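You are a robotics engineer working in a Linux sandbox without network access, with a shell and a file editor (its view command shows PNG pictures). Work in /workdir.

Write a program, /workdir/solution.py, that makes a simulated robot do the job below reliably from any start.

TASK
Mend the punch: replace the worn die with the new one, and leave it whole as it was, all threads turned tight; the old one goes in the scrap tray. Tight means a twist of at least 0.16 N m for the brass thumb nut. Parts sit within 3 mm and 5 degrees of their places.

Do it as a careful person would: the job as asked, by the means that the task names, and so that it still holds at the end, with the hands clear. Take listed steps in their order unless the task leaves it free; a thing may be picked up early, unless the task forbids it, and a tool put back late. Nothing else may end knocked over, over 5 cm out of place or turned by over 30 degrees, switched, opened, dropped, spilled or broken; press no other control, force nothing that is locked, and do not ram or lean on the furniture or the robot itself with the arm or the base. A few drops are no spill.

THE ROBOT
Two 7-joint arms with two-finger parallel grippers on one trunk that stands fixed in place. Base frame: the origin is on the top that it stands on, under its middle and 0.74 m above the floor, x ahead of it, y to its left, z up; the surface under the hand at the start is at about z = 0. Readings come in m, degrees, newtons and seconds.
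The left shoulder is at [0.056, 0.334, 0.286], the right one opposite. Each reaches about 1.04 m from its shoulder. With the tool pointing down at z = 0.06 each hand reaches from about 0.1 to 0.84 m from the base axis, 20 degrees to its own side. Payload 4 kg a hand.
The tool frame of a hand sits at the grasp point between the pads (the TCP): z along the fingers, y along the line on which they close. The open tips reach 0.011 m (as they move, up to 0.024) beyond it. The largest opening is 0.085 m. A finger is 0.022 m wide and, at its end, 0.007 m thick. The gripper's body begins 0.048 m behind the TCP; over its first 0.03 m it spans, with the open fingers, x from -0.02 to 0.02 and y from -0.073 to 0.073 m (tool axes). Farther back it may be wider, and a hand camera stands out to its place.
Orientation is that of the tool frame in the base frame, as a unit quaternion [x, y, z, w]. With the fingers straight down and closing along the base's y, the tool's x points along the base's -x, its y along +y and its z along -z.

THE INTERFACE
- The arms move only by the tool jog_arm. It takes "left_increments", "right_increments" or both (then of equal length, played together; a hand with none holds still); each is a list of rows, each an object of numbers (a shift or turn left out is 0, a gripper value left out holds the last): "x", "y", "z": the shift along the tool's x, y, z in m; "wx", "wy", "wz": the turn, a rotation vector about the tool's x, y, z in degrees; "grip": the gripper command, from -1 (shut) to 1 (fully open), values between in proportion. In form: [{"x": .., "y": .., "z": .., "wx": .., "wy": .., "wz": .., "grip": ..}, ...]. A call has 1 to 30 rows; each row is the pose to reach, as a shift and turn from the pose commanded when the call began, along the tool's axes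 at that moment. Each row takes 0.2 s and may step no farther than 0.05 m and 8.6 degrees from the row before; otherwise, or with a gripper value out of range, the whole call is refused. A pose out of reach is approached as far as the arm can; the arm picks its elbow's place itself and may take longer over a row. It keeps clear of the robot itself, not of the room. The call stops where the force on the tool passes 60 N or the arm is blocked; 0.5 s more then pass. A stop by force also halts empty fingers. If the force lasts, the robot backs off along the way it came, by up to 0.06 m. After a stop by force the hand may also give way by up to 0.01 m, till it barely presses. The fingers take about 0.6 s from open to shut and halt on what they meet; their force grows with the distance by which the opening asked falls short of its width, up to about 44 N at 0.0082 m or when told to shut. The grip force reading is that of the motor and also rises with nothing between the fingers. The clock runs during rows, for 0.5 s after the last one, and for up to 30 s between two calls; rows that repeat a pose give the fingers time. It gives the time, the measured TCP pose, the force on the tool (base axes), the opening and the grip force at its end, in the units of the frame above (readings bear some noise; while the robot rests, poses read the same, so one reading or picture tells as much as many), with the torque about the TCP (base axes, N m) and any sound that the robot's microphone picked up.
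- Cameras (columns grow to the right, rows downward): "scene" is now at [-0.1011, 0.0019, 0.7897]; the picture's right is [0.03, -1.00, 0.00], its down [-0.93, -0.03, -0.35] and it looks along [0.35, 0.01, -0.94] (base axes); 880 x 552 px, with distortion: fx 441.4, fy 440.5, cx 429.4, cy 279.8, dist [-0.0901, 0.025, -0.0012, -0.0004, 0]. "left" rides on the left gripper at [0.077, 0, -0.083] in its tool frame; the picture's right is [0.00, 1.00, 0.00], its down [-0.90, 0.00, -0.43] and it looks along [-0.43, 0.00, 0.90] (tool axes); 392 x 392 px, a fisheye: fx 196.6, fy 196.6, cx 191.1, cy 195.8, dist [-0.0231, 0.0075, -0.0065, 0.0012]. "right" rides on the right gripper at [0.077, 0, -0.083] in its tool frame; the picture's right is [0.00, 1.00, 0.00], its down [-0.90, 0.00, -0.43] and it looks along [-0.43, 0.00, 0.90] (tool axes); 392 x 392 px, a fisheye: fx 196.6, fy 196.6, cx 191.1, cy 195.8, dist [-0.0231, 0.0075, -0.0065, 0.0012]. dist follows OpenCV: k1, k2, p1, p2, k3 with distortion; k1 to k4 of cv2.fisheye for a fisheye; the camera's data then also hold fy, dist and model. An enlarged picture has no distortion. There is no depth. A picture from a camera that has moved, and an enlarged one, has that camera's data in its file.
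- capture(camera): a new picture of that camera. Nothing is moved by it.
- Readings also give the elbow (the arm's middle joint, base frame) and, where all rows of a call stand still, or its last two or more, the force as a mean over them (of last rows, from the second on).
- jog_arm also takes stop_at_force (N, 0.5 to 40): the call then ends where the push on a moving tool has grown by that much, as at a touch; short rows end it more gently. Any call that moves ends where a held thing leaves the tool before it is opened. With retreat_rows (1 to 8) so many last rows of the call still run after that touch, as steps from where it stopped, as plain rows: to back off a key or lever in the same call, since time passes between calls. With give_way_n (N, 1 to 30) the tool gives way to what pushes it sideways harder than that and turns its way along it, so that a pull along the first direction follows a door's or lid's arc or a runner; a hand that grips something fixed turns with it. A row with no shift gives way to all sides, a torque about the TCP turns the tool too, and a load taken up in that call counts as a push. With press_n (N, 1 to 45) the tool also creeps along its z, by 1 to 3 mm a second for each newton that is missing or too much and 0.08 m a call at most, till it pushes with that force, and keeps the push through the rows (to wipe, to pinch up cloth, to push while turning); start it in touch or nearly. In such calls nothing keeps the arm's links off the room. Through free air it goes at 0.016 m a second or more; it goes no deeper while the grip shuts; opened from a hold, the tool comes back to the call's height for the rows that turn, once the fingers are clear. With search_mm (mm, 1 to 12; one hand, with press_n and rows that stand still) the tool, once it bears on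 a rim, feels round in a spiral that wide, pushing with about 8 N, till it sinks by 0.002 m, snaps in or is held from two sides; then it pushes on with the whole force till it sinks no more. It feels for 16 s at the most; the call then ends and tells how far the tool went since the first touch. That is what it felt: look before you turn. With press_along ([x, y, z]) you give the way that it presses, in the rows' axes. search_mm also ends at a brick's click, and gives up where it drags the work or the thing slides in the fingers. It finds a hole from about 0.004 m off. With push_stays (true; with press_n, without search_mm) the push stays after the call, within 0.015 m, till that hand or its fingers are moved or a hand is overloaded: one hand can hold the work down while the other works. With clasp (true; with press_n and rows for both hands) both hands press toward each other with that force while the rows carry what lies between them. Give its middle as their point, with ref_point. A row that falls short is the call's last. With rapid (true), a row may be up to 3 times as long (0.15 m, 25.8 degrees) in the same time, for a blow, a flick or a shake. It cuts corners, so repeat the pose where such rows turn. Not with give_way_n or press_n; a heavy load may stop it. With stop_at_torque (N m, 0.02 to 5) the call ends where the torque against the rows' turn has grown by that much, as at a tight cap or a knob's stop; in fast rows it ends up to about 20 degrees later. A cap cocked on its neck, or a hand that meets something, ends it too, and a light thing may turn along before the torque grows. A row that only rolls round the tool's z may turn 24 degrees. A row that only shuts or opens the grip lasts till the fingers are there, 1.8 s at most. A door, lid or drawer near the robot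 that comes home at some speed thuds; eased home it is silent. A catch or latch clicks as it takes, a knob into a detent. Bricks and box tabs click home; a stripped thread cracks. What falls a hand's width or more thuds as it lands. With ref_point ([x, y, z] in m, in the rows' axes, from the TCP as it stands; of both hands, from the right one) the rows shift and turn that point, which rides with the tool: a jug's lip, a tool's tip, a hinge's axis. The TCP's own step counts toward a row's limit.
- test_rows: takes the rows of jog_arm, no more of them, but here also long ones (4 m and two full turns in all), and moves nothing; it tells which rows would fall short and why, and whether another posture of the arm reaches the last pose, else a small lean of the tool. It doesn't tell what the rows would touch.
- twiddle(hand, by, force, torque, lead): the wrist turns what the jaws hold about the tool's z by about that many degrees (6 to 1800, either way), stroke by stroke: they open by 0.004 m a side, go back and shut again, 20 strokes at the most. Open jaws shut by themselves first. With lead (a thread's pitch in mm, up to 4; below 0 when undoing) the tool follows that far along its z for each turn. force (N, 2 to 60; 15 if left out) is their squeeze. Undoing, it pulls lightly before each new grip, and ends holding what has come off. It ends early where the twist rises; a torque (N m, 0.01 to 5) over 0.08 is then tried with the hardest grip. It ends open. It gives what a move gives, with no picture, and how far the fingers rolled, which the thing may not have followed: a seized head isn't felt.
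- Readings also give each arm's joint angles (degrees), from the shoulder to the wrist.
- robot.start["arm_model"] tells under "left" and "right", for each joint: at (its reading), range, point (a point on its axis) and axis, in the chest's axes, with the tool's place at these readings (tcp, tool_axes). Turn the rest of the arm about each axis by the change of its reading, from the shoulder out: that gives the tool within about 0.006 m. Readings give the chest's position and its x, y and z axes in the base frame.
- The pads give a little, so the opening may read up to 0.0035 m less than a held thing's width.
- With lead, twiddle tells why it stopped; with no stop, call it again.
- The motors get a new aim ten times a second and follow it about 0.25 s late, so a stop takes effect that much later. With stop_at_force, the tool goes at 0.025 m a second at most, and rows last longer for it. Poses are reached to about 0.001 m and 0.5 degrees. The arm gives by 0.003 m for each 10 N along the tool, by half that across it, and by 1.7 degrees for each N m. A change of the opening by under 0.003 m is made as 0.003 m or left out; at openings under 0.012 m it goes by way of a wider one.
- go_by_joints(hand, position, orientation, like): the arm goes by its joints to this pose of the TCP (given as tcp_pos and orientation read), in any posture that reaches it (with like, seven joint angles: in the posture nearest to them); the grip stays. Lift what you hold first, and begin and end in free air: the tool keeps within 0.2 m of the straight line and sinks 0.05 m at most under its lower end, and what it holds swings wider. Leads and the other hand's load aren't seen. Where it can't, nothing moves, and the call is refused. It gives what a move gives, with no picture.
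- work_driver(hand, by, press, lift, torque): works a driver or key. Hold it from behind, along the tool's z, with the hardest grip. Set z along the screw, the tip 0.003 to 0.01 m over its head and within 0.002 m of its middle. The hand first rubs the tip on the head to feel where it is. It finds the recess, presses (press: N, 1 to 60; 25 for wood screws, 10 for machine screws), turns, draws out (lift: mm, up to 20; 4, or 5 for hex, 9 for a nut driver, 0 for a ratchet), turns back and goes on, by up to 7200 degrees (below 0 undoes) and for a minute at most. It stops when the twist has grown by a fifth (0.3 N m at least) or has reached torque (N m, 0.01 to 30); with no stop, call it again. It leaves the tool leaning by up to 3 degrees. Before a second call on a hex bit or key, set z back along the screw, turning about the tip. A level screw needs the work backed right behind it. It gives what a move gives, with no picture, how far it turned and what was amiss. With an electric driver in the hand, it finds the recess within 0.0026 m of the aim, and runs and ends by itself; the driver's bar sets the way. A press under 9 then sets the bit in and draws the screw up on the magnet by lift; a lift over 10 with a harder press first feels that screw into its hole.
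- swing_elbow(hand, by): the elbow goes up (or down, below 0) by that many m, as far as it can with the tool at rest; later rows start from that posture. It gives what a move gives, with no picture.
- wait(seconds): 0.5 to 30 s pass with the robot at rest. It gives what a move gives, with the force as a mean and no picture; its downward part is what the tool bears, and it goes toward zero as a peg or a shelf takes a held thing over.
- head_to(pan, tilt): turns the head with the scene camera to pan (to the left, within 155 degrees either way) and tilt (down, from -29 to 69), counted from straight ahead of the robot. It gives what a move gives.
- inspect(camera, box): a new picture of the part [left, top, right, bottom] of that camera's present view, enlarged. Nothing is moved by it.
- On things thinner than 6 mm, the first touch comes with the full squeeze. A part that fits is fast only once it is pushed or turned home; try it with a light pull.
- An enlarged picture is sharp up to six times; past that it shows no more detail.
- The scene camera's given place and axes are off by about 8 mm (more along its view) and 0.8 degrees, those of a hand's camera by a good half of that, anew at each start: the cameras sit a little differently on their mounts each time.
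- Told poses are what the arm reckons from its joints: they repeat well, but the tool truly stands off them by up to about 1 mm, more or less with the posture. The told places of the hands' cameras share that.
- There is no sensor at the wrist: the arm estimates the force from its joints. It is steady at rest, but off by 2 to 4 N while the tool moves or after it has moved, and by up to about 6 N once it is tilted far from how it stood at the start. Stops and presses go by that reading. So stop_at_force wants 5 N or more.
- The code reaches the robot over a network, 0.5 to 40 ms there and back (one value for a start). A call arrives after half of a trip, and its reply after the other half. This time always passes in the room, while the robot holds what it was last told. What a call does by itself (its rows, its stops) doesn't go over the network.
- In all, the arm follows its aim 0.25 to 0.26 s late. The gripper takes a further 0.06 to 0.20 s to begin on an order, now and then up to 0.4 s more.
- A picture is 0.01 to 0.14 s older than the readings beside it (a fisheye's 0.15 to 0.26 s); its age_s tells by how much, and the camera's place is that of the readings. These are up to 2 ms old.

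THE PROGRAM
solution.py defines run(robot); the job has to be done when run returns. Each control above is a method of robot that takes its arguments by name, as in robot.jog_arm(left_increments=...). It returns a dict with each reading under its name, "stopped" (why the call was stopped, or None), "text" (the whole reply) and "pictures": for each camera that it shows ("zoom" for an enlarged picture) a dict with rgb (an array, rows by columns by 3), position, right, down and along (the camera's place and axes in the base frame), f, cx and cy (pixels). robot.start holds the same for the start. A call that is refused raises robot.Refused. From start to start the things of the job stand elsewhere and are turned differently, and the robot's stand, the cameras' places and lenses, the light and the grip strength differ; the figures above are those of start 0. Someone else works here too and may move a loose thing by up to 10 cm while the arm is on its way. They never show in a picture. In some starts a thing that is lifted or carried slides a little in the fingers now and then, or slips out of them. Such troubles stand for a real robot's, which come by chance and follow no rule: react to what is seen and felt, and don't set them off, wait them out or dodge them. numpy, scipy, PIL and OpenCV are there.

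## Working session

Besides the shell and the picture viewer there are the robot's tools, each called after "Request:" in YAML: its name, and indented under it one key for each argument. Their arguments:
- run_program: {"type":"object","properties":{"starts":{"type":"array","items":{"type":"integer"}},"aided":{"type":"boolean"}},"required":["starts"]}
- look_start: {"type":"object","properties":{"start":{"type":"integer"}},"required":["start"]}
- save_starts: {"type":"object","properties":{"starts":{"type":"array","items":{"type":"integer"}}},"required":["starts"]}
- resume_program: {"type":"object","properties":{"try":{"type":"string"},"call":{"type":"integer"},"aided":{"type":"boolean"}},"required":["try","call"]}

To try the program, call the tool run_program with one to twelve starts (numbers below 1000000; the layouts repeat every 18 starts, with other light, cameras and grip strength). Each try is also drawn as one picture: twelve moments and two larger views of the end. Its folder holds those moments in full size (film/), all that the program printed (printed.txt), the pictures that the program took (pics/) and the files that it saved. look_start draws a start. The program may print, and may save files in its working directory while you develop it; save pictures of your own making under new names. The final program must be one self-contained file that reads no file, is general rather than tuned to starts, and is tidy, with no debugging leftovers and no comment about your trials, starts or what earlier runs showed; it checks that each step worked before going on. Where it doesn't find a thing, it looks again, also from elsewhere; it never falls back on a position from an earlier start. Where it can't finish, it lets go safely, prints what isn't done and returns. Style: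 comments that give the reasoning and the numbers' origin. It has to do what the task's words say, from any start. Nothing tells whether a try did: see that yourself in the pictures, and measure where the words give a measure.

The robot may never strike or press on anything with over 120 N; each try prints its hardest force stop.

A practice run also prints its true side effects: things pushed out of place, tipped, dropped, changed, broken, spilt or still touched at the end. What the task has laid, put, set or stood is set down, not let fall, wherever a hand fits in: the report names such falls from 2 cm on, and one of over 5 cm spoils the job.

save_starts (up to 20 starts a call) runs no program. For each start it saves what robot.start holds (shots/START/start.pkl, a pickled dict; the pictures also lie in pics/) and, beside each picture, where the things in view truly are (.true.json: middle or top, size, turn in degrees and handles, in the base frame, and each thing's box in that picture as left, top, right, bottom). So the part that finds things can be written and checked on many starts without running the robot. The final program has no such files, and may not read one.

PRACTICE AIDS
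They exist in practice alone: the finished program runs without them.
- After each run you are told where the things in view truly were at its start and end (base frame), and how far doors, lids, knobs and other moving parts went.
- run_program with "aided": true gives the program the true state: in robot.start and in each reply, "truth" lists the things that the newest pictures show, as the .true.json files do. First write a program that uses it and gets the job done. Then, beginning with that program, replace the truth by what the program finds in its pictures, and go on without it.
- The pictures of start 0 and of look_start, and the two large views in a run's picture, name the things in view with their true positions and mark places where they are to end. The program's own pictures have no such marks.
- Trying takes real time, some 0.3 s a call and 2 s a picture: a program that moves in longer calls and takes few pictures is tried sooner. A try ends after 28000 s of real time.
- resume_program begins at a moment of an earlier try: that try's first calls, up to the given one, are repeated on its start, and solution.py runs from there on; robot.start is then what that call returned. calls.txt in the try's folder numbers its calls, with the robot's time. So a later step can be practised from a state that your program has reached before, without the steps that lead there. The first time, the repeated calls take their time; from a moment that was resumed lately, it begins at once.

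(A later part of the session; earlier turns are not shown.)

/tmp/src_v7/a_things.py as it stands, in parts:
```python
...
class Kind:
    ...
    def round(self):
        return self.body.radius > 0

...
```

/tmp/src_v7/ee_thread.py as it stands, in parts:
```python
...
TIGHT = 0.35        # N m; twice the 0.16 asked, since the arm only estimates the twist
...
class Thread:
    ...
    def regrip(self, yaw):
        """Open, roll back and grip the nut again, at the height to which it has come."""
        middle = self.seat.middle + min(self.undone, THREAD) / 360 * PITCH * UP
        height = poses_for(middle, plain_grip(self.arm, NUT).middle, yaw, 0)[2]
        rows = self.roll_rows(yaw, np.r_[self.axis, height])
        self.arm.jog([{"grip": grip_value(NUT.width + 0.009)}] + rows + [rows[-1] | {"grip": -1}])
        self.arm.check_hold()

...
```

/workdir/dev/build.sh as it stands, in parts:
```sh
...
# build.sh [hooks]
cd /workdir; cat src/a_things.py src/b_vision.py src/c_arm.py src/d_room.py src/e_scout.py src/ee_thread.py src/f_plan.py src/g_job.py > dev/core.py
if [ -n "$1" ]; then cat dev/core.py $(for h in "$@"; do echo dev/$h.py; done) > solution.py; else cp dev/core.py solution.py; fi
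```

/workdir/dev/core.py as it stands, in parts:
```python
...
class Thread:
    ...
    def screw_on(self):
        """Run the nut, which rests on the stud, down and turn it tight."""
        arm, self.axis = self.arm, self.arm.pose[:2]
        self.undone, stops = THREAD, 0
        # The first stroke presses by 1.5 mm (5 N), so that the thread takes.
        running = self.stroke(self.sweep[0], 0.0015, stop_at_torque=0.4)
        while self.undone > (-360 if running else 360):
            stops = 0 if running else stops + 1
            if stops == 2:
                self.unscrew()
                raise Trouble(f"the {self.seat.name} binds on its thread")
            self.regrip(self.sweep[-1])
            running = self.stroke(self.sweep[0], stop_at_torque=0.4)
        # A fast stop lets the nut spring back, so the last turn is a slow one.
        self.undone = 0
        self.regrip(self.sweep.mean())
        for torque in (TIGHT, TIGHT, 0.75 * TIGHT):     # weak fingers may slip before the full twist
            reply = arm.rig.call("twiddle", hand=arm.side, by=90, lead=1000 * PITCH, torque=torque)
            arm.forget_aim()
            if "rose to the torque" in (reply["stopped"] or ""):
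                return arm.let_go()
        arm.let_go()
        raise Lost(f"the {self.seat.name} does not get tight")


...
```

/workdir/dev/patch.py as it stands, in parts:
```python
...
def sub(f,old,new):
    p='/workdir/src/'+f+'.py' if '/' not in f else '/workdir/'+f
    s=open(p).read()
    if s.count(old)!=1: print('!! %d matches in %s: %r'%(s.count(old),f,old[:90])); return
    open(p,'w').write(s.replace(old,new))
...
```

Request:
run_program:
  starts: [112,113,114,115,116,117,118,119,120,121,122,123]

```text
start 112: the program ran to its end; ended at 850 s after 413 calls; force stops 0; side effects: none; picture: runs/025_start112/film.png
truly, at the start (base frame, m): new die middle [0.229, 0.124, 0.01], turned -142.0 degrees; yellow stripper plate middle [0.119, 0.108, 0.042], turned -83.0 degrees; red urethane spring middle [0.112, 0.166, 0.063], turned -83.0 degrees; red urethane spring middle [0.126, 0.05, 0.063], turned -83.0 degrees; punch holder plate middle [0.119, 0.108, 0.082], turned -83.0 degrees; brass thumb nut middle [0.112, 0.166, 0.104], turned -83.0 degrees; brass thumb nut middle [0.126, 0.05, 0.104], turned -83.0 degrees; scrap tray top [0.216, -0.172, 0.005], turned -83.0 degrees; safety goggles middle [0.39, 0.667, 0.037], turned -98.0 degrees; leaflet middle [0.378, 0.264, 0.133], turned -74.0 degrees; red scrap tray middle [0.216, -0.172, 0.016], turned -83.0 degrees
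truly, at the end (base frame, m): new die middle [0.119, 0.108, 0.026], turned -45.0 degrees; yellow stripper plate middle [0.119, 0.108, 0.042], turned -83.0 degrees; punch holder plate middle [0.119, 0.108, 0.082], turned -83.0 degrees; brass thumb nut middle [0.112, 0.166, 0.104], turned -79.0 degrees; brass thumb nut middle [0.126, 0.05, 0.104], turned -168.0 degrees; worn die middle [0.213, -0.169, 0.015], turned -132.0 degrees; scrap tray top [0.216, -0.172, 0.005], turned -83.0 degrees; safety goggles middle [0.39, 0.667, 0.037], turned -98.0 degrees
the right nut is not where it was; trying again

start 113: the program ran to its end; ended at 911 s after 447 calls; force stops 0; side effects: none; picture: runs/025_start113/film.png
truly, at the start (base frame, m): new die middle [0.298, -0.218, 0.01], turned -49.0 degrees; yellow stripper plate middle [0.199, -0.247, 0.042], turned -59.0 degrees; red urethane spring middle [0.169, -0.197, 0.063], turned -59.0 degrees; red urethane spring middle [0.229, -0.297, 0.063], turned -59.0 degrees; punch holder plate middle [0.199, -0.247, 0.082], turned -59.0 degrees; brass thumb nut middle [0.169, -0.197, 0.104], turned -59.0 degrees; brass thumb nut middle [0.229, -0.297, 0.104], turned -59.0 degrees; scrap tray top [0.399, -0.465, 0.005], turned -59.0 degrees; leaflet middle [0.473, -0.108, 0.133], turned -53.0 degrees; red scrap tray middle [0.399, -0.465, 0.016], turned -59.0 degrees
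truly, at the end (base frame, m): new die middle [0.199, -0.247, 0.026], turned -153.0 degrees; yellow stripper plate middle [0.199, -0.247, 0.042], turned -59.0 degrees; red urethane spring middle [0.169, -0.197, 0.063], turned -58.0 degrees; red urethane spring middle [0.228, -0.297, 0.063], turned 149.0 degrees; punch holder plate middle [0.199, -0.247, 0.082], turned -59.0 degrees; brass thumb nut middle [0.169, -0.197, 0.104], turned 114.0 degrees; brass thumb nut middle [0.229, -0.297, 0.104], turned -54.0 degrees; worn die middle [0.389, -0.446, 0.015], turned -25.0 degrees; scrap tray top [0.399, -0.465, 0.005], turned -59.0 degrees; leaflet middle [0.473, -0.108, 0.133], turned -53.0 degrees; safety goggles middle [0.223, 0.374, 0.037], turned -74.0 degrees
the right spring is not in the fingers; trying again
the right spring is not in the fingers; trying again

start 114: the program ran to its end; ended at 837 s after 393 calls; force stops 0; side effects: none; picture: runs/025_start114/film.png
truly, at the start (base frame, m): new die middle [0.257, 0.158, 0.01], turned 60.0 degrees; yellow stripper plate middle [0.158, 0.121, 0.042], turned -103.0 degrees; red urethane spring middle [0.171, 0.177, 0.063], turned -103.0 degrees; punch holder plate middle [0.158, 0.121, 0.082], turned -103.0 degrees; brass thumb nut middle [0.171, 0.177, 0.104], turned -103.0 degrees; brass thumb nut middle [0.144, 0.065, 0.104], turned -103.0 degrees; scrap tray top [0.15, -0.175, 0.005], turned -103.0 degrees; leaflet middle [0.416, 0.014, 0.133], turned -89.0 degrees; safety goggles middle [0.607, 0.55, 0.037], turned -118.0 degrees
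truly, at the end (base frame, m): new die middle [0.157, 0.121, 0.026], turned 1.0 degrees; yellow stripper plate middle [0.157, 0.121, 0.042], turned -103.0 degrees; red urethane spring middle [0.171, 0.178, 0.063], turned -102.0 degrees; punch holder plate middle [0.158, 0.121, 0.082], turned -103.0 degrees; brass thumb nut middle [0.171, 0.177, 0.104], turned -98.0 degrees; brass thumb nut middle [0.144, 0.065, 0.104], turned -98.0 degrees; worn die middle [0.153, -0.171, 0.015], turned -134.0 degrees; scrap tray top [0.15, -0.175, 0.005], turned -103.0 degrees; ear defenders middle [0.347, -0.477, 0.041], turned -93.0 degrees

start 115: the program ran to its end; ended at 843 s after 406 calls; force stops 0; side effects: none; picture: runs/025_start115/film.png
truly, at the start (base frame, m): new die middle [0.213, 0.085, 0.01], turned 53.0 degrees; yellow stripper plate middle [0.123, 0.089, 0.042], turned -80.0 degrees; red urethane spring middle [0.113, 0.146, 0.063], turned -80.0 degrees; red urethane spring middle [0.133, 0.032, 0.063], turned -80.0 degrees; punch holder plate middle [0.123, 0.089, 0.082], turned -80.0 degrees; brass thumb nut middle [0.113, 0.146, 0.104], turned -80.0 degrees; brass thumb nut middle [0.133, 0.032, 0.104], turned -80.0 degrees; scrap tray top [0.231, -0.187, 0.005], turned -80.0 degrees; leaflet middle [0.424, 0.084, 0.133], turned -92.0 degrees; red scrap tray middle [0.231, -0.187, 0.016], turned -80.0 degrees
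truly, at the end (base frame, m): new die middle [0.123, 0.089, 0.026], turned 123.0 degrees; yellow stripper plate middle [0.123, 0.089, 0.042], turned -80.0 degrees; red urethane spring middle [0.113, 0.146, 0.063], turned -70.0 degrees; red urethane spring middle [0.133, 0.032, 0.063], turned -70.0 degrees; punch holder plate middle [0.123, 0.089, 0.082], turned -81.0 degrees; brass thumb nut middle [0.113, 0.146, 0.104], turned 99.0 degrees; brass thumb nut middle [0.133, 0.032, 0.104], turned 98.0 degrees; worn die middle [0.231, -0.183, 0.015], turned -126.0 degrees; scrap tray top [0.231, -0.187, 0.005], turned -80.0 degrees; safety goggles middle [0.371, 0.659, 0.037], turned -95.0 degrees

start 116: the program ran to its end; ended at 850 s after 405 calls; force stops 0; side effects: none; picture: runs/025_start116/film.png
truly, at the start (base frame, m): new die middle [0.259, 0.018, 0.01], turned -8.0 degrees; yellow stripper plate middle [0.17, 0.096, 0.042], turned -87.0 degrees; punch holder plate middle [0.17, 0.096, 0.082], turned -87.0 degrees; brass thumb nut middle [0.168, 0.153, 0.104], turned -87.0 degrees; brass thumb nut middle [0.173, 0.038, 0.104], turned -87.0 degrees; scrap tray top [0.245, -0.191, 0.005], turned -87.0 degrees; leaflet middle [0.46, 0.107, 0.133], turned -76.0 degrees; red scrap tray middle [0.245, -0.191, 0.016], turned -87.0 degrees
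truly, at the end (base frame, m): new die middle [0.171, 0.095, 0.026], turned 70.0 degrees; yellow stripper plate middle [0.171, 0.096, 0.042], turned -87.0 degrees; punch holder plate middle [0.17, 0.096, 0.082], turned -87.0 degrees; brass thumb nut middle [0.168, 0.153, 0.104], turned 85.0 degrees; brass thumb nut middle [0.173, 0.038, 0.104], turned 85.0 degrees; worn die middle [0.247, -0.191, 0.015], turned -149.0 degrees; scrap tray top [0.245, -0.191, 0.005], turned -87.0 degrees

start 117: the program ran to its end; ended at 851 s after 403 calls; force stops 0; side effects: none; picture: runs/025_start117/film.png
truly, at the start (base frame, m): new die middle [0.267, -0.028, 0.01], turned 15.0 degrees; yellow stripper plate middle [0.174, 0.097, 0.042], turned -84.0 degrees; red urethane spring middle [0.181, 0.04, 0.063], turned -84.0 degrees; punch holder plate middle [0.174, 0.097, 0.082], turned -84.0 degrees; brass thumb nut middle [0.168, 0.155, 0.104], turned -84.0 degrees; brass thumb nut middle [0.181, 0.04, 0.104], turned -84.0 degrees; scrap tray top [0.266, -0.184, 0.005], turned -84.0 degrees; leaflet middle [0.466, 0.148, 0.133], turned -82.0 degrees; red scrap tray middle [0.266, -0.184, 0.016], turned -84.0 degrees
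truly, at the end (base frame, m): new die middle [0.174, 0.098, 0.026], turned 6.0 degrees; yellow stripper plate middle [0.175, 0.097, 0.042], turned -84.0 degrees; punch holder plate middle [0.174, 0.098, 0.082], turned -84.0 degrees; brass thumb nut middle [0.168, 0.155, 0.104], turned 86.0 degrees; brass thumb nut middle [0.181, 0.04, 0.104], turned 86.0 degrees; worn die middle [0.267, -0.186, 0.015], turned -124.0 degrees; scrap tray top [0.266, -0.184, 0.005], turned -84.0 degrees

start 118: the program ran to its end; ended at 871 s after 405 calls; force stops 0; side effects: none; picture: runs/025_start118/film.png
truly, at the start (base frame, m): new die middle [0.126, -0.069, 0.01], turned 58.0 degrees; yellow stripper plate middle [0.139, 0.119, 0.042], turned -77.0 degrees; red urethane spring middle [0.126, 0.175, 0.063], turned -77.0 degrees; red urethane spring middle [0.153, 0.063, 0.063], turned -77.0 degrees; punch holder plate middle [0.139, 0.119, 0.082], turned -77.0 degrees; brass thumb nut middle [0.126, 0.175, 0.104], turned -77.0 degrees; brass thumb nut middle [0.153, 0.063, 0.104], turned -77.0 degrees; scrap tray top [0.265, -0.149, 0.005], turned -77.0 degrees; leaflet middle [0.395, 0.109, 0.133], turned -77.0 degrees; red scrap tray middle [0.265, -0.149, 0.016], turned -77.0 degrees
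truly, at the end (base frame, m): new die middle [0.139, 0.119, 0.026], turned 131.0 degrees; yellow stripper plate middle [0.14, 0.119, 0.042], turned -77.0 degrees; red urethane spring middle [0.126, 0.176, 0.063], turned -79.0 degrees; red urethane spring middle [0.153, 0.063, 0.063], turned -78.0 degrees; punch holder plate middle [0.139, 0.119, 0.082], turned -77.0 degrees; brass thumb nut middle [0.126, 0.175, 0.104], turned 101.0 degrees; brass thumb nut middle [0.153, 0.063, 0.104], turned -69.0 degrees; worn die middle [0.265, -0.152, 0.015], turned -109.0 degrees; scrap tray top [0.265, -0.149, 0.005], turned -77.0 degrees; safety goggles middle [0.351, 0.703, 0.037], turned -92.0 degrees

start 119: the program ran to its end; ended at 835 s after 397 calls; force stops 0; side effects: none; picture: runs/025_start119/film.png
truly, at the start (base frame, m): new die middle [0.054, 0.091, 0.01], turned 138.0 degrees; yellow stripper plate middle [0.199, 0.124, 0.042], turned -95.0 degrees; red urethane spring middle [0.203, 0.182, 0.063], turned -95.0 degrees; punch holder plate middle [0.199, 0.124, 0.082], turned -95.0 degrees; brass thumb nut middle [0.203, 0.182, 0.104], turned -95.0 degrees; brass thumb nut middle [0.194, 0.066, 0.104], turned -95.0 degrees; scrap tray top [0.236, -0.17, 0.005], turned -95.0 degrees; leaflet middle [0.442, 0.011, 0.133], turned -97.0 degrees; safety goggles middle [0.579, 0.616, 0.037], turned -110.0 degrees; red scrap tray middle [0.236, -0.17, 0.016], turned -95.0 degrees
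truly, at the end (base frame, m): new die middle [0.199, 0.124, 0.026], turned 104.0 degrees; yellow stripper plate middle [0.199, 0.124, 0.042], turned -95.0 degrees; red urethane spring middle [0.203, 0.182, 0.063], turned -84.0 degrees; punch holder plate middle [0.199, 0.125, 0.082], turned -94.0 degrees; brass thumb nut middle [0.203, 0.182, 0.104], turned -94.0 degrees; brass thumb nut middle [0.194, 0.066, 0.104], turned 85.0 degrees; worn die middle [0.239, -0.172, 0.015], turned -142.0 degrees; scrap tray top [0.236, -0.17, 0.005], turned -95.0 degrees

start 120: the program ran to its end; ended at 1106 s after 481 calls; force stops 0; side effects: none; picture: runs/025_start120/film.png
truly, at the start (base frame, m): new die middle [0.274, 0.162, 0.01], turned 100.0 degrees; yellow stripper plate middle [0.176, 0.085, 0.042], turned -103.0 degrees; red urethane spring middle [0.19, 0.141, 0.063], turned -103.0 degrees; red urethane spring middle [0.163, 0.029, 0.063], turned -103.0 degrees; punch holder plate middle [0.176, 0.085, 0.082], turned -103.0 degrees; brass thumb nut middle [0.19, 0.141, 0.104], turned -103.0 degrees; brass thumb nut middle [0.163, 0.029, 0.104], turned -103.0 degrees; scrap tray top [0.167, -0.211, 0.005], turned -103.0 degrees; leaflet middle [0.497, 0.091, 0.133], turned -99.0 degrees; safety goggles middle [0.628, 0.512, 0.037], turned -118.0 degrees
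truly, at the end (base frame, m): new die middle [0.176, 0.085, 0.026], turned 160.0 degrees; yellow stripper plate middle [0.176, 0.085, 0.042], turned -104.0 degrees; red urethane spring middle [0.19, 0.142, 0.063], turned -102.0 degrees; punch holder plate middle [0.176, 0.085, 0.082], turned -103.0 degrees; brass thumb nut middle [0.19, 0.141, 0.104], turned -46.0 degrees; brass thumb nut middle [0.163, 0.029, 0.104], turned -98.0 degrees; worn die middle [0.165, -0.212, 0.015], turned -146.0 degrees; scrap tray top [0.167, -0.211, 0.005], turned -103.0 degrees; ear defenders middle [0.362, -0.515, 0.041], turned -93.0 degrees
the left nut does not get tight; trying again

start 121: the program ran to its end; ended at 878 s after 415 calls; force stops 0; side effects: none; picture: runs/025_start121/film.png
truly, at the start (base frame, m): new die middle [0.081, -0.195, 0.01], turned 0.0 degrees; yellow stripper plate middle [0.148, 0.118, 0.042], turned -90.0 degrees; red urethane spring middle [0.148, 0.176, 0.063], turned -90.0 degrees; red urethane spring middle [0.148, 0.06, 0.063], turned -90.0 degrees; punch holder plate middle [0.148, 0.118, 0.082], turned -90.0 degrees; brass thumb nut middle [0.148, 0.176, 0.104], turned -90.0 degrees; brass thumb nut middle [0.148, 0.06, 0.104], turned -90.0 degrees; scrap tray top [0.189, -0.052, 0.005], turned -137.0 degrees; leaflet middle [0.434, 0.159, 0.133], turned -92.0 degrees; safety goggles middle [0.487, 0.638, 0.037], turned -105.0 degrees; red scrap tray middle [0.189, -0.052, 0.016], turned -137.0 degrees
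truly, at the end (base frame, m): yellow stripper plate middle [0.148, 0.118, 0.042], turned -90.0 degrees; red urethane spring middle [0.148, 0.176, 0.063], turned -90.0 degrees; red urethane spring middle [0.148, 0.06, 0.063], turned -165.0 degrees; punch holder plate middle [0.148, 0.118, 0.082], turned -90.0 degrees; brass thumb nut middle [0.148, 0.176, 0.104], turned 86.0 degrees; brass thumb nut middle [0.148, 0.06, 0.104], turned 85.0 degrees; worn die middle [0.188, -0.05, 0.015], turned -28.0 degrees; scrap tray top [0.189, -0.052, 0.005], turned -137.0 degrees

start 122: the program ran to its end; ended at 885 s after 435 calls; force stops 0; side effects: none; picture: runs/025_start122/film.png
truly, at the start (base frame, m): new die middle [0.166, -0.002, 0.01], turned -94.0 degrees; yellow stripper plate middle [0.134, 0.142, 0.042], turned -82.0 degrees; red urethane spring middle [0.127, 0.2, 0.063], turned -82.0 degrees; red urethane spring middle [0.142, 0.085, 0.063], turned -82.0 degrees; punch holder plate middle [0.134, 0.142, 0.082], turned -82.0 degrees; brass thumb nut middle [0.127, 0.2, 0.104], turned -82.0 degrees; brass thumb nut middle [0.142, 0.085, 0.104], turned -82.0 degrees; scrap tray top [0.233, -0.137, 0.005], turned -82.0 degrees; leaflet middle [0.407, 0.124, 0.133], turned -95.0 degrees; red scrap tray middle [0.233, -0.137, 0.016], turned -82.0 degrees; safety goggles middle [0.401, 0.703, 0.037], turned -97.0 degrees
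truly, at the end (base frame, m): new die middle [0.134, 0.142, 0.026], turned 34.0 degrees; yellow stripper plate middle [0.134, 0.143, 0.042], turned -82.0 degrees; red urethane spring middle [0.127, 0.199, 0.063], turned 121.0 degrees; red urethane spring middle [0.142, 0.084, 0.063], turned -89.0 degrees; punch holder plate middle [0.134, 0.143, 0.082], turned -82.0 degrees; brass thumb nut middle [0.127, 0.2, 0.104], turned -80.0 degrees; brass thumb nut middle [0.142, 0.085, 0.104], turned 85.0 degrees; worn die middle [0.233, -0.136, 0.015], turned -151.0 degrees; scrap tray top [0.233, -0.137, 0.005], turned -82.0 degrees; safety goggles middle [0.401, 0.703, 0.037], turned -97.0 degrees

start 123: the program ran to its end; ended at 989 s after 476 calls; force stops 0; side effects: none; picture: runs/025_start123/film.png
truly, at the start (base frame, m): new die middle [0.254, -0.423, 0.01], turned -47.0 degrees; yellow stripper plate middle [0.199, -0.26, 0.042], turned -78.0 degrees; red urethane spring middle [0.187, -0.204, 0.063], turned -78.0 degrees; red urethane spring middle [0.21, -0.317, 0.063], turned -78.0 degrees; punch holder plate middle [0.199, -0.26, 0.082], turned -78.0 degrees; brass thumb nut middle [0.187, -0.204, 0.104], turned -78.0 degrees; brass thumb nut middle [0.21, -0.317, 0.104], turned -78.0 degrees; worn die middle [0.199, -0.26, 0.026], turned -78.0 degrees; scrap tray top [0.166, -0.559, 0.005], turned 17.0 degrees; ear defenders middle [0.622, -0.724, 0.041], turned -68.0 degrees; leaflet middle [0.421, -0.234, 0.133], turned -88.0 degrees; red scrap tray middle [0.166, -0.559, 0.016], turned 17.0 degrees
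truly, at the end (base frame, m): new die middle [0.199, -0.261, 0.026], turned -6.0 degrees; yellow stripper plate middle [0.199, -0.261, 0.042], turned -78.0 degrees; red urethane spring middle [0.188, -0.204, 0.063], turned -81.0 degrees; red urethane spring middle [0.21, -0.317, 0.063], turned -81.0 degrees; punch holder plate middle [0.199, -0.261, 0.082], turned -78.0 degrees; brass thumb nut middle [0.187, -0.204, 0.104], turned 80.0 degrees; brass thumb nut middle [0.21, -0.317, 0.104], turned 102.0 degrees; worn die middle [0.164, -0.563, 0.015], turned -123.0 degrees; scrap tray top [0.166, -0.559, 0.005], turned 17.0 degrees; red scrap tray middle [0.166, -0.559, 0.016], turned 17.0 degrees
```

```bash
cd /workdir && ls runs/025_start120 runs/025_start120/pics | head -30; grep -n -i "twiddle" runs/025_start*/calls.txt | cut -c1-330
```

```text
runs/025_start120:
calls.txt
film
film.png
pics
printed.txt
solution.py

runs/025_start120/pics:
000_left.json
000_left.png
000_right.json
000_right.png
000_scene.json
000_scene.png
017_scene.json
017_scene.png
024_right.json
024_right.png
028_zoom.json
028_zoom.png
033_zoom.json
033_zoom.png
038_zoom.json
038_zoom.png
043_zoom.json
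043_zoom.png
047_zoom.json
047_zoom.png
052_right.json
runs/025_start112/calls.txt:342:342 683.2 s twiddle
runs/025_start112/calls.txt:406:406 839.4 s twiddle
runs/025_start113/calls.txt:396:396 770.0 s twiddle
runs/025_start113/calls.txt:441:441 904.6 s twiddle
runs/025_start114/calls.txt:341:341 695.3 s twiddle
runs/025_start114/calls.txt:386:386 824.8 s twiddle
runs/025_start115/calls.txt:356:356 710.5 s twiddle
runs/025_start115/calls.txt:399:399 831.9 s twiddle
runs/025_start116/calls.txt:353:353 709.9 s twiddle
runs/025_start116/calls.txt:398:398 839.3 s twiddle
runs/025_start117/calls.txt:351:351 710.3 s twiddle
runs/025_start117/calls.txt:396:396 839.3 s twiddle
runs/025_start118/calls.txt:353:353 727.8 s twiddle
runs/025_start118/calls.txt:398:398 860.0 s twiddle
runs/025_start119/calls.txt:345:345 690.2 s twiddle
runs/025_start119/calls.txt:390:390 823.1 s twiddle
runs/025_start120/calls.txt:344:344 692.5 s twiddle
runs/025_start120/calls.txt:345:345 700.0 s twiddle
runs/025_start120/calls.txt:346:346 720.8 s twiddle
runs/025_start120/calls.txt:431:431 968.8 s twiddle
runs/025_start120/calls.txt:474:474 1096.0 s twiddle
runs/025_start121/calls.txt:365:365 737.8 s twiddle
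runs/025_start121/calls.txt:408:408 867.5 s twiddle
runs/025_start122/calls.txt:383:383 739.5 s twiddle
runs/025_start122/calls.txt:428:428 872.9 s twiddle
runs/025_start123/calls.txt:426:426 843.0 s twiddle
runs/025_start123/calls.txt:469:469 976.8 s twiddle
```

```bash
cd /workdir && sed -n 320,450p runs/025_start120/calls.txt | cut -c1-200
```

```text
320 599.1 s jog_arm
321 600.9 s jog_arm
322 604.6 s jog_arm
323 609.5 s jog_arm
324 612.6 s jog_arm
325 616.9 s jog_arm
326 620.9 s jog_arm
327 625.4 s jog_arm
328 628.5 s jog_arm
329 633.0 s jog_arm
330 637.2 s jog_arm
331 641.7 s jog_arm
332 645.7 s jog_arm
333 650.0 s jog_arm
334 653.2 s jog_arm
335 657.5 s jog_arm
336 660.5 s jog_arm
337 665.1 s jog_arm
338 669.1 s jog_arm
339 673.4 s jog_arm
340 676.6 s jog_arm
341 681.3 s jog_arm
342 682.8 s jog_arm
343 685.3 s jog_arm
344 692.5 s twiddle
345 700.0 s twiddle
346 720.8 s twiddle
347 721.5 s jog_arm
348 722.6 s jog_arm
349 723.4 s jog_arm
350 724.3 s jog_arm
351 726.8 s wait
352 726.9 s test_rows
353 730.7 s jog_arm
354 731.7 s wait
355 731.7 s capture
356 739.5 s wait
357 739.5 s inspect
358 740.2 s test_rows
359 742.0 s jog_arm
360 743.0 s wait
361 743.0 s inspect
362 743.6 s test_rows
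363 748.6 s jog_arm
364 749.6 s wait
365 749.7 s inspect
366 752.6 s test_rows
367 753.4 s jog_arm
368 759.2 s jog_arm
369 760.2 s wait
370 760.2 s inspect
371 761.2 s jog_arm
372 762.9 s jog_arm
373 764.0 s jog_arm
374 767.2 s jog_arm
375 771.5 s jog_arm
376 774.6 s jog_arm
377 779.0 s jog_arm
378 782.1 s jog_arm
379 787.4 s jog_arm
380 790.6 s jog_arm
381 795.2 s jog_arm
382 798.3 s jog_arm
383 803.0 s jog_arm
384 806.1 s jog_arm
385 811.3 s jog_arm
386 814.5 s jog_arm
387 818.8 s jog_arm
388 821.9 s jog_arm
389 826.6 s jog_arm
390 829.8 s jog_arm
391 834.3 s jog_arm
392 837.4 s jog_arm
393 841.9 s jog_arm
394 845.0 s jog_arm
395 850.4 s jog_arm
396 853.4 s jog_arm
397 854.6 s jog_arm
398 855.7 s jog_arm
399 857.4 s jog_arm
400 858.9 s swing_elbow
401 859.9 s wait
402 860.0 s inspect
403 860.9 s jog_arm
404 862.6 s jog_arm
405 865.7 s jog_arm
406 870.0 s jog_arm
407 873.1 s jog_arm
408 877.6 s jog_arm
409 880.6 s jog_arm
410 885.2 s jog_arm
411 888.3 s jog_arm
412 892.8 s jog_arm
413 895.9 s jog_arm
414 900.2 s jog_arm
415 903.2 s jog_arm
416 907.6 s jog_arm
417 910.7 s jog_arm
418 915.2 s jog_arm
419 918.2 s jog_arm
420 922.8 s jog_arm
421 925.9 s jog_arm
422 930.2 s jog_arm
423 933.3 s jog_arm
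424 937.6 s jog_arm
425 940.8 s jog_arm
426 945.2 s jog_arm
427 948.3 s jog_arm
428 952.8 s jog_arm
429 953.7 s jog_arm
430 957.5 s jog_arm
431 968.8 s twiddle
432 969.5 s jog_arm
433 970.7 s jog_arm
434 971.7 s wait
435 971.7 s inspect
436 972.0 s test_rows
437 972.8 s jog_arm
438 975.8 s jog_arm
439 976.8 s wait
440 976.8 s inspect
441 977.8 s jog_arm
442 979.5 s jog_arm
443 980.6 s jog_arm
444 982.2 s jog_arm
445 987.4 s jog_arm
446 988.4 s wait
447 988.5 s inspect
448 989.3 s jog_arm
449 991.1 s jog_arm
450 994.2 s jog_arm
```

```bash
cd /workdir && cat dev/pp.py; python3 dev/pp.py 025_start120 317 318 357 361 370 435; ls runs/025_start120/pics | grep png | tail -16 | tr '\n' ' '; grep -h "twidd" runs/0{1[6-9],2[0-4]}*/log.txt | sed 's/.*Tz/Tz/; s/J[-0-9,]* //' | cut -c1-260 | sed 's/[0-9.-]\+/N/g' | sort | uniq -c
```

```text
import sys,glob,cv2,numpy as np
sys.path.insert(0,'/workdir/dev')
from views import sheet
run=sys.argv[1]; ims=[]
for n in sys.argv[2:]:
    p=glob.glob(f'/workdir/runs/{run}/pics/{int(n):03d}_*.png')[0]; im=cv2.imread(p)[...,::-1].copy()
    cv2.putText(im,p.split('/')[-1],(4,im.shape[1]//18),0,im.shape[1]/600,(255,0,255),max(1,im.shape[1]//400)); ims.append(im)
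sheet(ims,4)
332_zoom.png 337_zoom.png 345_zoom.png 351_zoom.png 356_zoom.png 363_zoom.png 403_right.png 405_zoom.png 409_zoom.png 413_zoom.png 419_zoom.png 453_zoom.png 488_zoom.png 493_zoom.png 500_zoom.png 533_zoom.png       5 TzN    fingers rolled: N | strokes: N
     18 TzN N STOP the twist at the wrist rose to the torque asked for   fingers rolled: N | strokes: N | stopped: the twist at the wrist rose to the torque asked for
     60 TzN STOP the twist at the wrist rose to the torque asked for   fingers rolled: N | strokes: N | stopped: the twist at the wrist rose to the torque asked for
      2 TzN STOP the twist at the wrist rose to the torque asked for   stops so far: N, the hardest at N N | fingers rolled: N | strokes: N | stopped: the twist at the wrist rose to the torque asked forTraceback (most recent call last):
  File "/workdir/dev/pp.py", line 6, in <module>
    p=glob.glob(f'/workdir/runs/{run}/pics/{int(n):03d}_*.png')[0]; im=cv2.imread(p)[...,::-1].copy()
      ~~~~~~~~~~~~~~~~~~~~~~~~~~~~~~~~~~~~~~~~~~~~~~~~~~~~~~~~~^^^
IndexError: list index out of range
```

View /tmp/m.png

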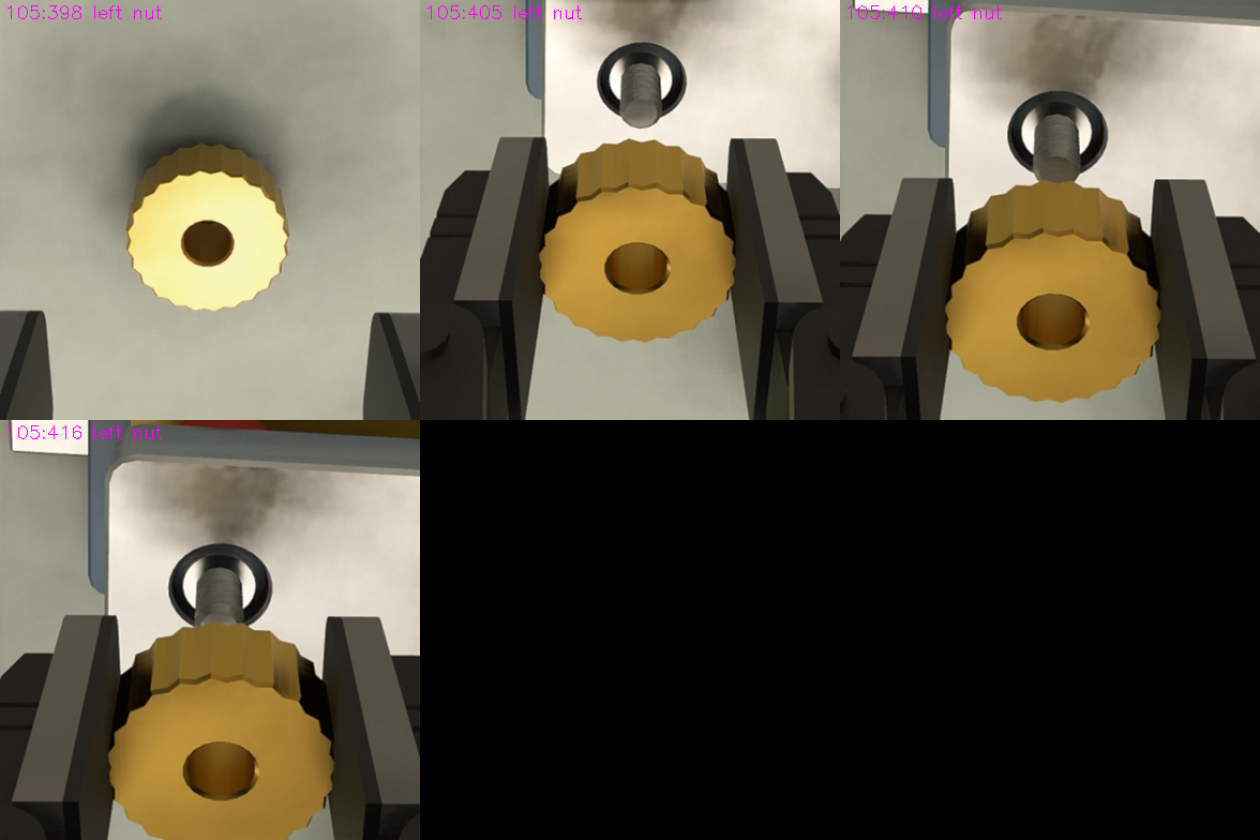

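```bash
cd /workdir && python3 dev/pp.py 025_start120 356 363 405 409 413 419 453 488; for f in $(grep -l "twidd" runs/0{1[5-9],2[0-4]}*/log.txt); do grep -B3 -A2 -H "twidd" $f | grep -B3 -A2 -P "twidd(?!.*STOP)" | sed 's/runs.//; s/.log.txt//; s/J[-0-9,]* //; s/{.by.*25, //' | cut -c1-230; done
```

```text
018_start19- 397  834.8     . jog_a r 14  p [0.1578 0.0361 0.1229] y165.1 l-0.1 w0.0299 F [-0.6 -1.2  0.3] Tz0.24    
018_start19- 398  838.0     . jog_a r 12 {'stop_at_torque': 0.4} p [0.1568 0.0357 0.1229] y-15.2 l-0.1 w0.0299 F [-3.4 -1.7  1.6] Tz0.10    
018_start19- 399  841.1     . jog_a r 8  p [0.1574 0.0365 0.1238] y75.0 l0.2 w0.0299 F [-2.   0.5  0. ] Tz0.05    
018_start19: 400  848.3     . twidd r 0 'torque': 0.35} p [0.1571 0.0357 0.1235] y-15.1 l0.1 w0.0444 F [-1.2  0.6  0.3] Tz0.16    fingers rolled: 90.0 | strokes: 2
018_start19: 401  855.5     . twidd r 0 'torque': 0.35} p [0.1573 0.0354 0.1236] y255.2 l0.0 w0.0449 F [-2.4  0.4  0.8] Tz0.10    fingers rolled: 90.0 | strokes: 2
018_start19: 402  876.2     . twidd r 0 'torque': 0.26249999999999996} p [0.1573 0.0346 0.1235] y-75.2 l-0.2 w0.0449 F [-1.9  0.4 -0.1] Tz0.09    fingers rolled: 90.0 | strokes: 2
018_start19- 403  876.9     . jog_a r 1  p [0.1573 0.0346 0.1235] y-75.2 l-0.2 w0.0449 F [-1.8  0.4 -0.4] Tz0.08    
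018_start19- 404  878.1     . jog_a r 3  p [0.1573 0.0347 0.1735] y-75.2 l-0.3 w0.0449 F [-1.5  0.2  0.8] Tz0.15    
018_start33- 556 1262.4     . jog_a l 14  p [ 0.1863 -0.2042  0.1233] y14.9 l-0.1 w0.0292 F [-0.4  0.2 -0.3] Tz-0.05    
018_start33- 557 1265.9     . jog_a l 12 {'stop_at_torque': 0.4} p [ 0.1868 -0.2036  0.1227] y195.9 l-0.2 w0.0297 F [ 0.8  0.  -1.2] Tz-0.13 STOP stopped in row 12 (left hand): the torque grew by the amount asked; the commanded po
018_start33- 558 1269.0     . jog_a l 8  p [ 0.1863 -0.2035  0.1236] y-75.0 l-0.2 w0.0297 F [-2.4  0.7  0.1] Tz-0.42    
018_start33: 559 1284.0     . twidd l 0 'torque': 0.35} p [ 0.1865 -0.2034  0.1232] y192.6 l-0.1 w0.0443 F [ 0.7  0.4 -0.3] Tz-0.05    fingers rolled: 90.0 | strokes: 3
018_start33: 560 1295.7     . twidd l 0 'torque': 0.35} p [ 0.186  -0.2039  0.1232] y190.3 l-0.1 w0.0443 F [ 2.1  0.2 -0.6] Tz-0.14 STOP the twist at the wrist rose to the torque asked for   fingers rolled: 1.0 | strokes: 2 | stop
018_start33- 561 1296.4     . jog_a l 1  p [ 0.186  -0.2039  0.1232] y190.3 l-0.1 w0.0443 F [ 2.1  0.2 -0.7] Tz-0.14    
020_start71- 516 1079.4     . jog_a l 14  p [ 0.1956 -0.0996  0.1231] y15.4 l0.2 w0.0300 F [ 1.1  0.9 -0.3] Tz0.07    
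020_start71- 517 1081.3     . jog_a l 12 {'stop_at_torque': 0.4} p [ 0.1955 -0.0996  0.1228] y-69.3 l0.1 w0.0297 F [2.5 1.4 0.2] Tz-0.14 STOP stopped in row 7 (left hand): the torque grew by the amount asked; the commanded pose is
020_start71- 518 1083.0     . jog_a l 3  p [ 0.1955 -0.0996  0.123 ] y-74.2 l0.0 w0.0297 F [1.5 1.9 0.8] Tz0.44    
020_start71: 519 1091.0     . twidd l 0 'torque': 0.35} p [ 0.1954 -0.0997  0.1231] y195.7 l-0.2 w0.0449 F [0.6 0.8 0.5] Tz-0.21    fingers rolled: 90.0 | strokes: 2
020_start71: 520 1102.5     . twidd l 0 'torque': 0.35} p [ 0.1947 -0.0997  0.1232] y190.9 l-0.3 w0.0446 F [-0.3  1.   0.8] Tz-0.07 STOP the twist at the wrist rose to the torque asked for   fingers rolled: 1.0 | strokes: 2 | stop
020_start71- 521 1103.2     . jog_a l 1  p [ 0.1947 -0.0996  0.1232] y190.9 l-0.3 w0.0446 F [-0.3  1.   0.8] Tz-0.07    
```

View /tmp/m.png

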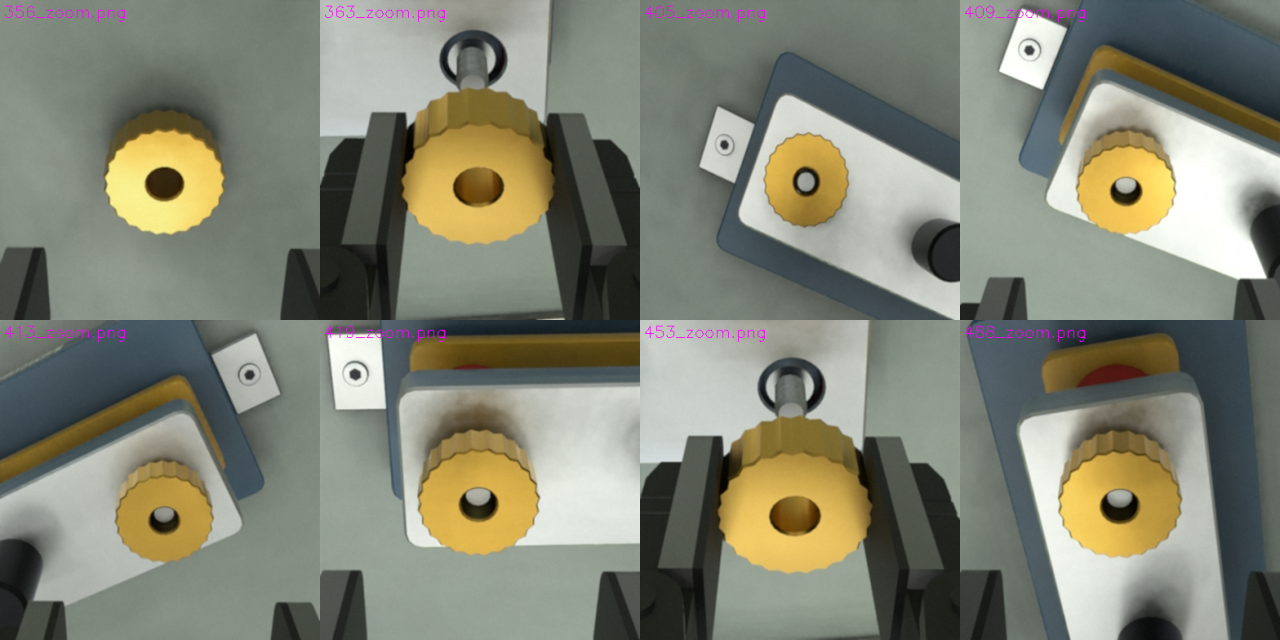

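```bash
cd /workdir && export OMP_NUM_THREADS=1 && cat > /tmp/p.py <<'E'
import sys; sys.path.insert(0,'/workdir/dev')
from patch import *
sub('ee_thread', '''        # A fast stop lets the nut spring back, so the last turn is a slow one.
        self.undone = 0
        self.regrip(self.sweep.mean())
        for torque in (TIGHT, TIGHT, 0.75 * TIGHT):     # weak fingers may slip before the full twist
            reply''', '''        # A fast stop lets the nut spring back, and may come early; so the rest goes in slow quarter turns.
        quarters, self.undone = 2 + max(round(self.undone / 90), 0), 0
        for torque in [TIGHT] * quarters + [0.75 * TIGHT]:      # weak fingers may slip before the full twist
            self.regrip(self.sweep.mean())
            reply''')
E
python3 /tmp/p.py; grep -n "sweep" src/f_plan.py; grep -h "twidd" runs/0{1[6-9],2[0-4]}*/log.txt | grep -o "fingers rolled: [0-9.-]* | strokes: [0-9]*" | sort | uniq -c | sort -k4 -n | tr '\n' ';'; grep -n "twiddle" dev/probe*.py dev/mock.py | head -20; grep -h "stops so far" runs/0{1[6-9],2[0-4]}*/log.txt | cut -c1-300 | head
```

```text
52:        self.threads = [Thread(main, nut, self.free_sweep(nut)) for nut in nuts]
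54:    def free_sweep(self, nut):
61:        sweeps = cheapest_first((costs[span].mean() - len(yaws[span]) / 2, yaws[span]) for span in spans)
62:        if not sweeps:
64:        return sweeps[0][1]
79:            yaws = thread.sweep[:1]
133:            yaws = thread.sweep[None, -1:]
     28 fingers rolled: 1.0 | strokes: 2;     15 fingers rolled: 2.0 | strokes: 2;      2 fingers rolled: 11.0 | strokes: 2;      1 fingers rolled: 12.0 | strokes: 2;      1 fingers rolled: 13.0 | strokes: 2;      5 fingers rolled: 15.0 | strokes: 2;      2 fingers rolled: 16.0 | strokes: 2;     11 fingers rolled: 17.0 | strokes: 2;      1 fingers rolled: 19.0 | strokes: 2;      3 fingers rolled: 21.0 | strokes: 2;      1 fingers rolled: 22.0 | strokes: 2;      8 fingers rolled: 27.0 | strokes: 2;      1 fingers rolled: 28.0 | strokes: 2;      1 fingers rolled: 37.0 | strokes: 2;      1 fingers rolled: 90.0 | strokes: 3;      4 fingers rolled: 90.0 | strokes: 2;dev/mock.py:70:    def twiddle(s,**k): s.held.pop(k['hand'],None); s.t+=11; return s.reply(stopped='the twist at the wrist rose to the torque asked for')
 379  839.3    . jog_a r 2 {'press_n': 10, 'search_mm': 4} p [0.157  0.1202 0.0481] y77.5 l0.0 w0.0316 F [1.2 0.1 1.7] Tz0.15 J82,40,7,103,-7,37,6 STOP stopped in row 2 (right hand): it sank and bears again, or is held from two sides; the commanded pose is now t   right joints allow a turn about the
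 668 1505.8     . twidd r 0 {'by': 90, 'lead': 1.25, 'torque': 0.35} p [0.1703 0.178  0.1228] y72.7 l0.0 w0.0447 F [0.7 0.6 0.8] Tz0.11 J64,41,-22,86,18,56,-19 STOP the twist at the wrist rose to the torque asked for   stops so far: 4, the hardest at 60 N | fingers rolled: 1.0 | strokes: 2 | stopped
 727 1670.0     . twidd r 0 {'by': 90, 'lead': 1.25, 'torque': 0.35} p [0.1443 0.0648 0.1232] y61.4 l-0.3 w0.0444 F [ 1.  -0.2  1. ] Tz0.17 J85,27,10,110,-6,44,-10 STOP the twist at the wrist rose to the torque asked for   stops so far: 4, the hardest at 60 N | fingers rolled: 1.0 | strokes: 2 | sto
```

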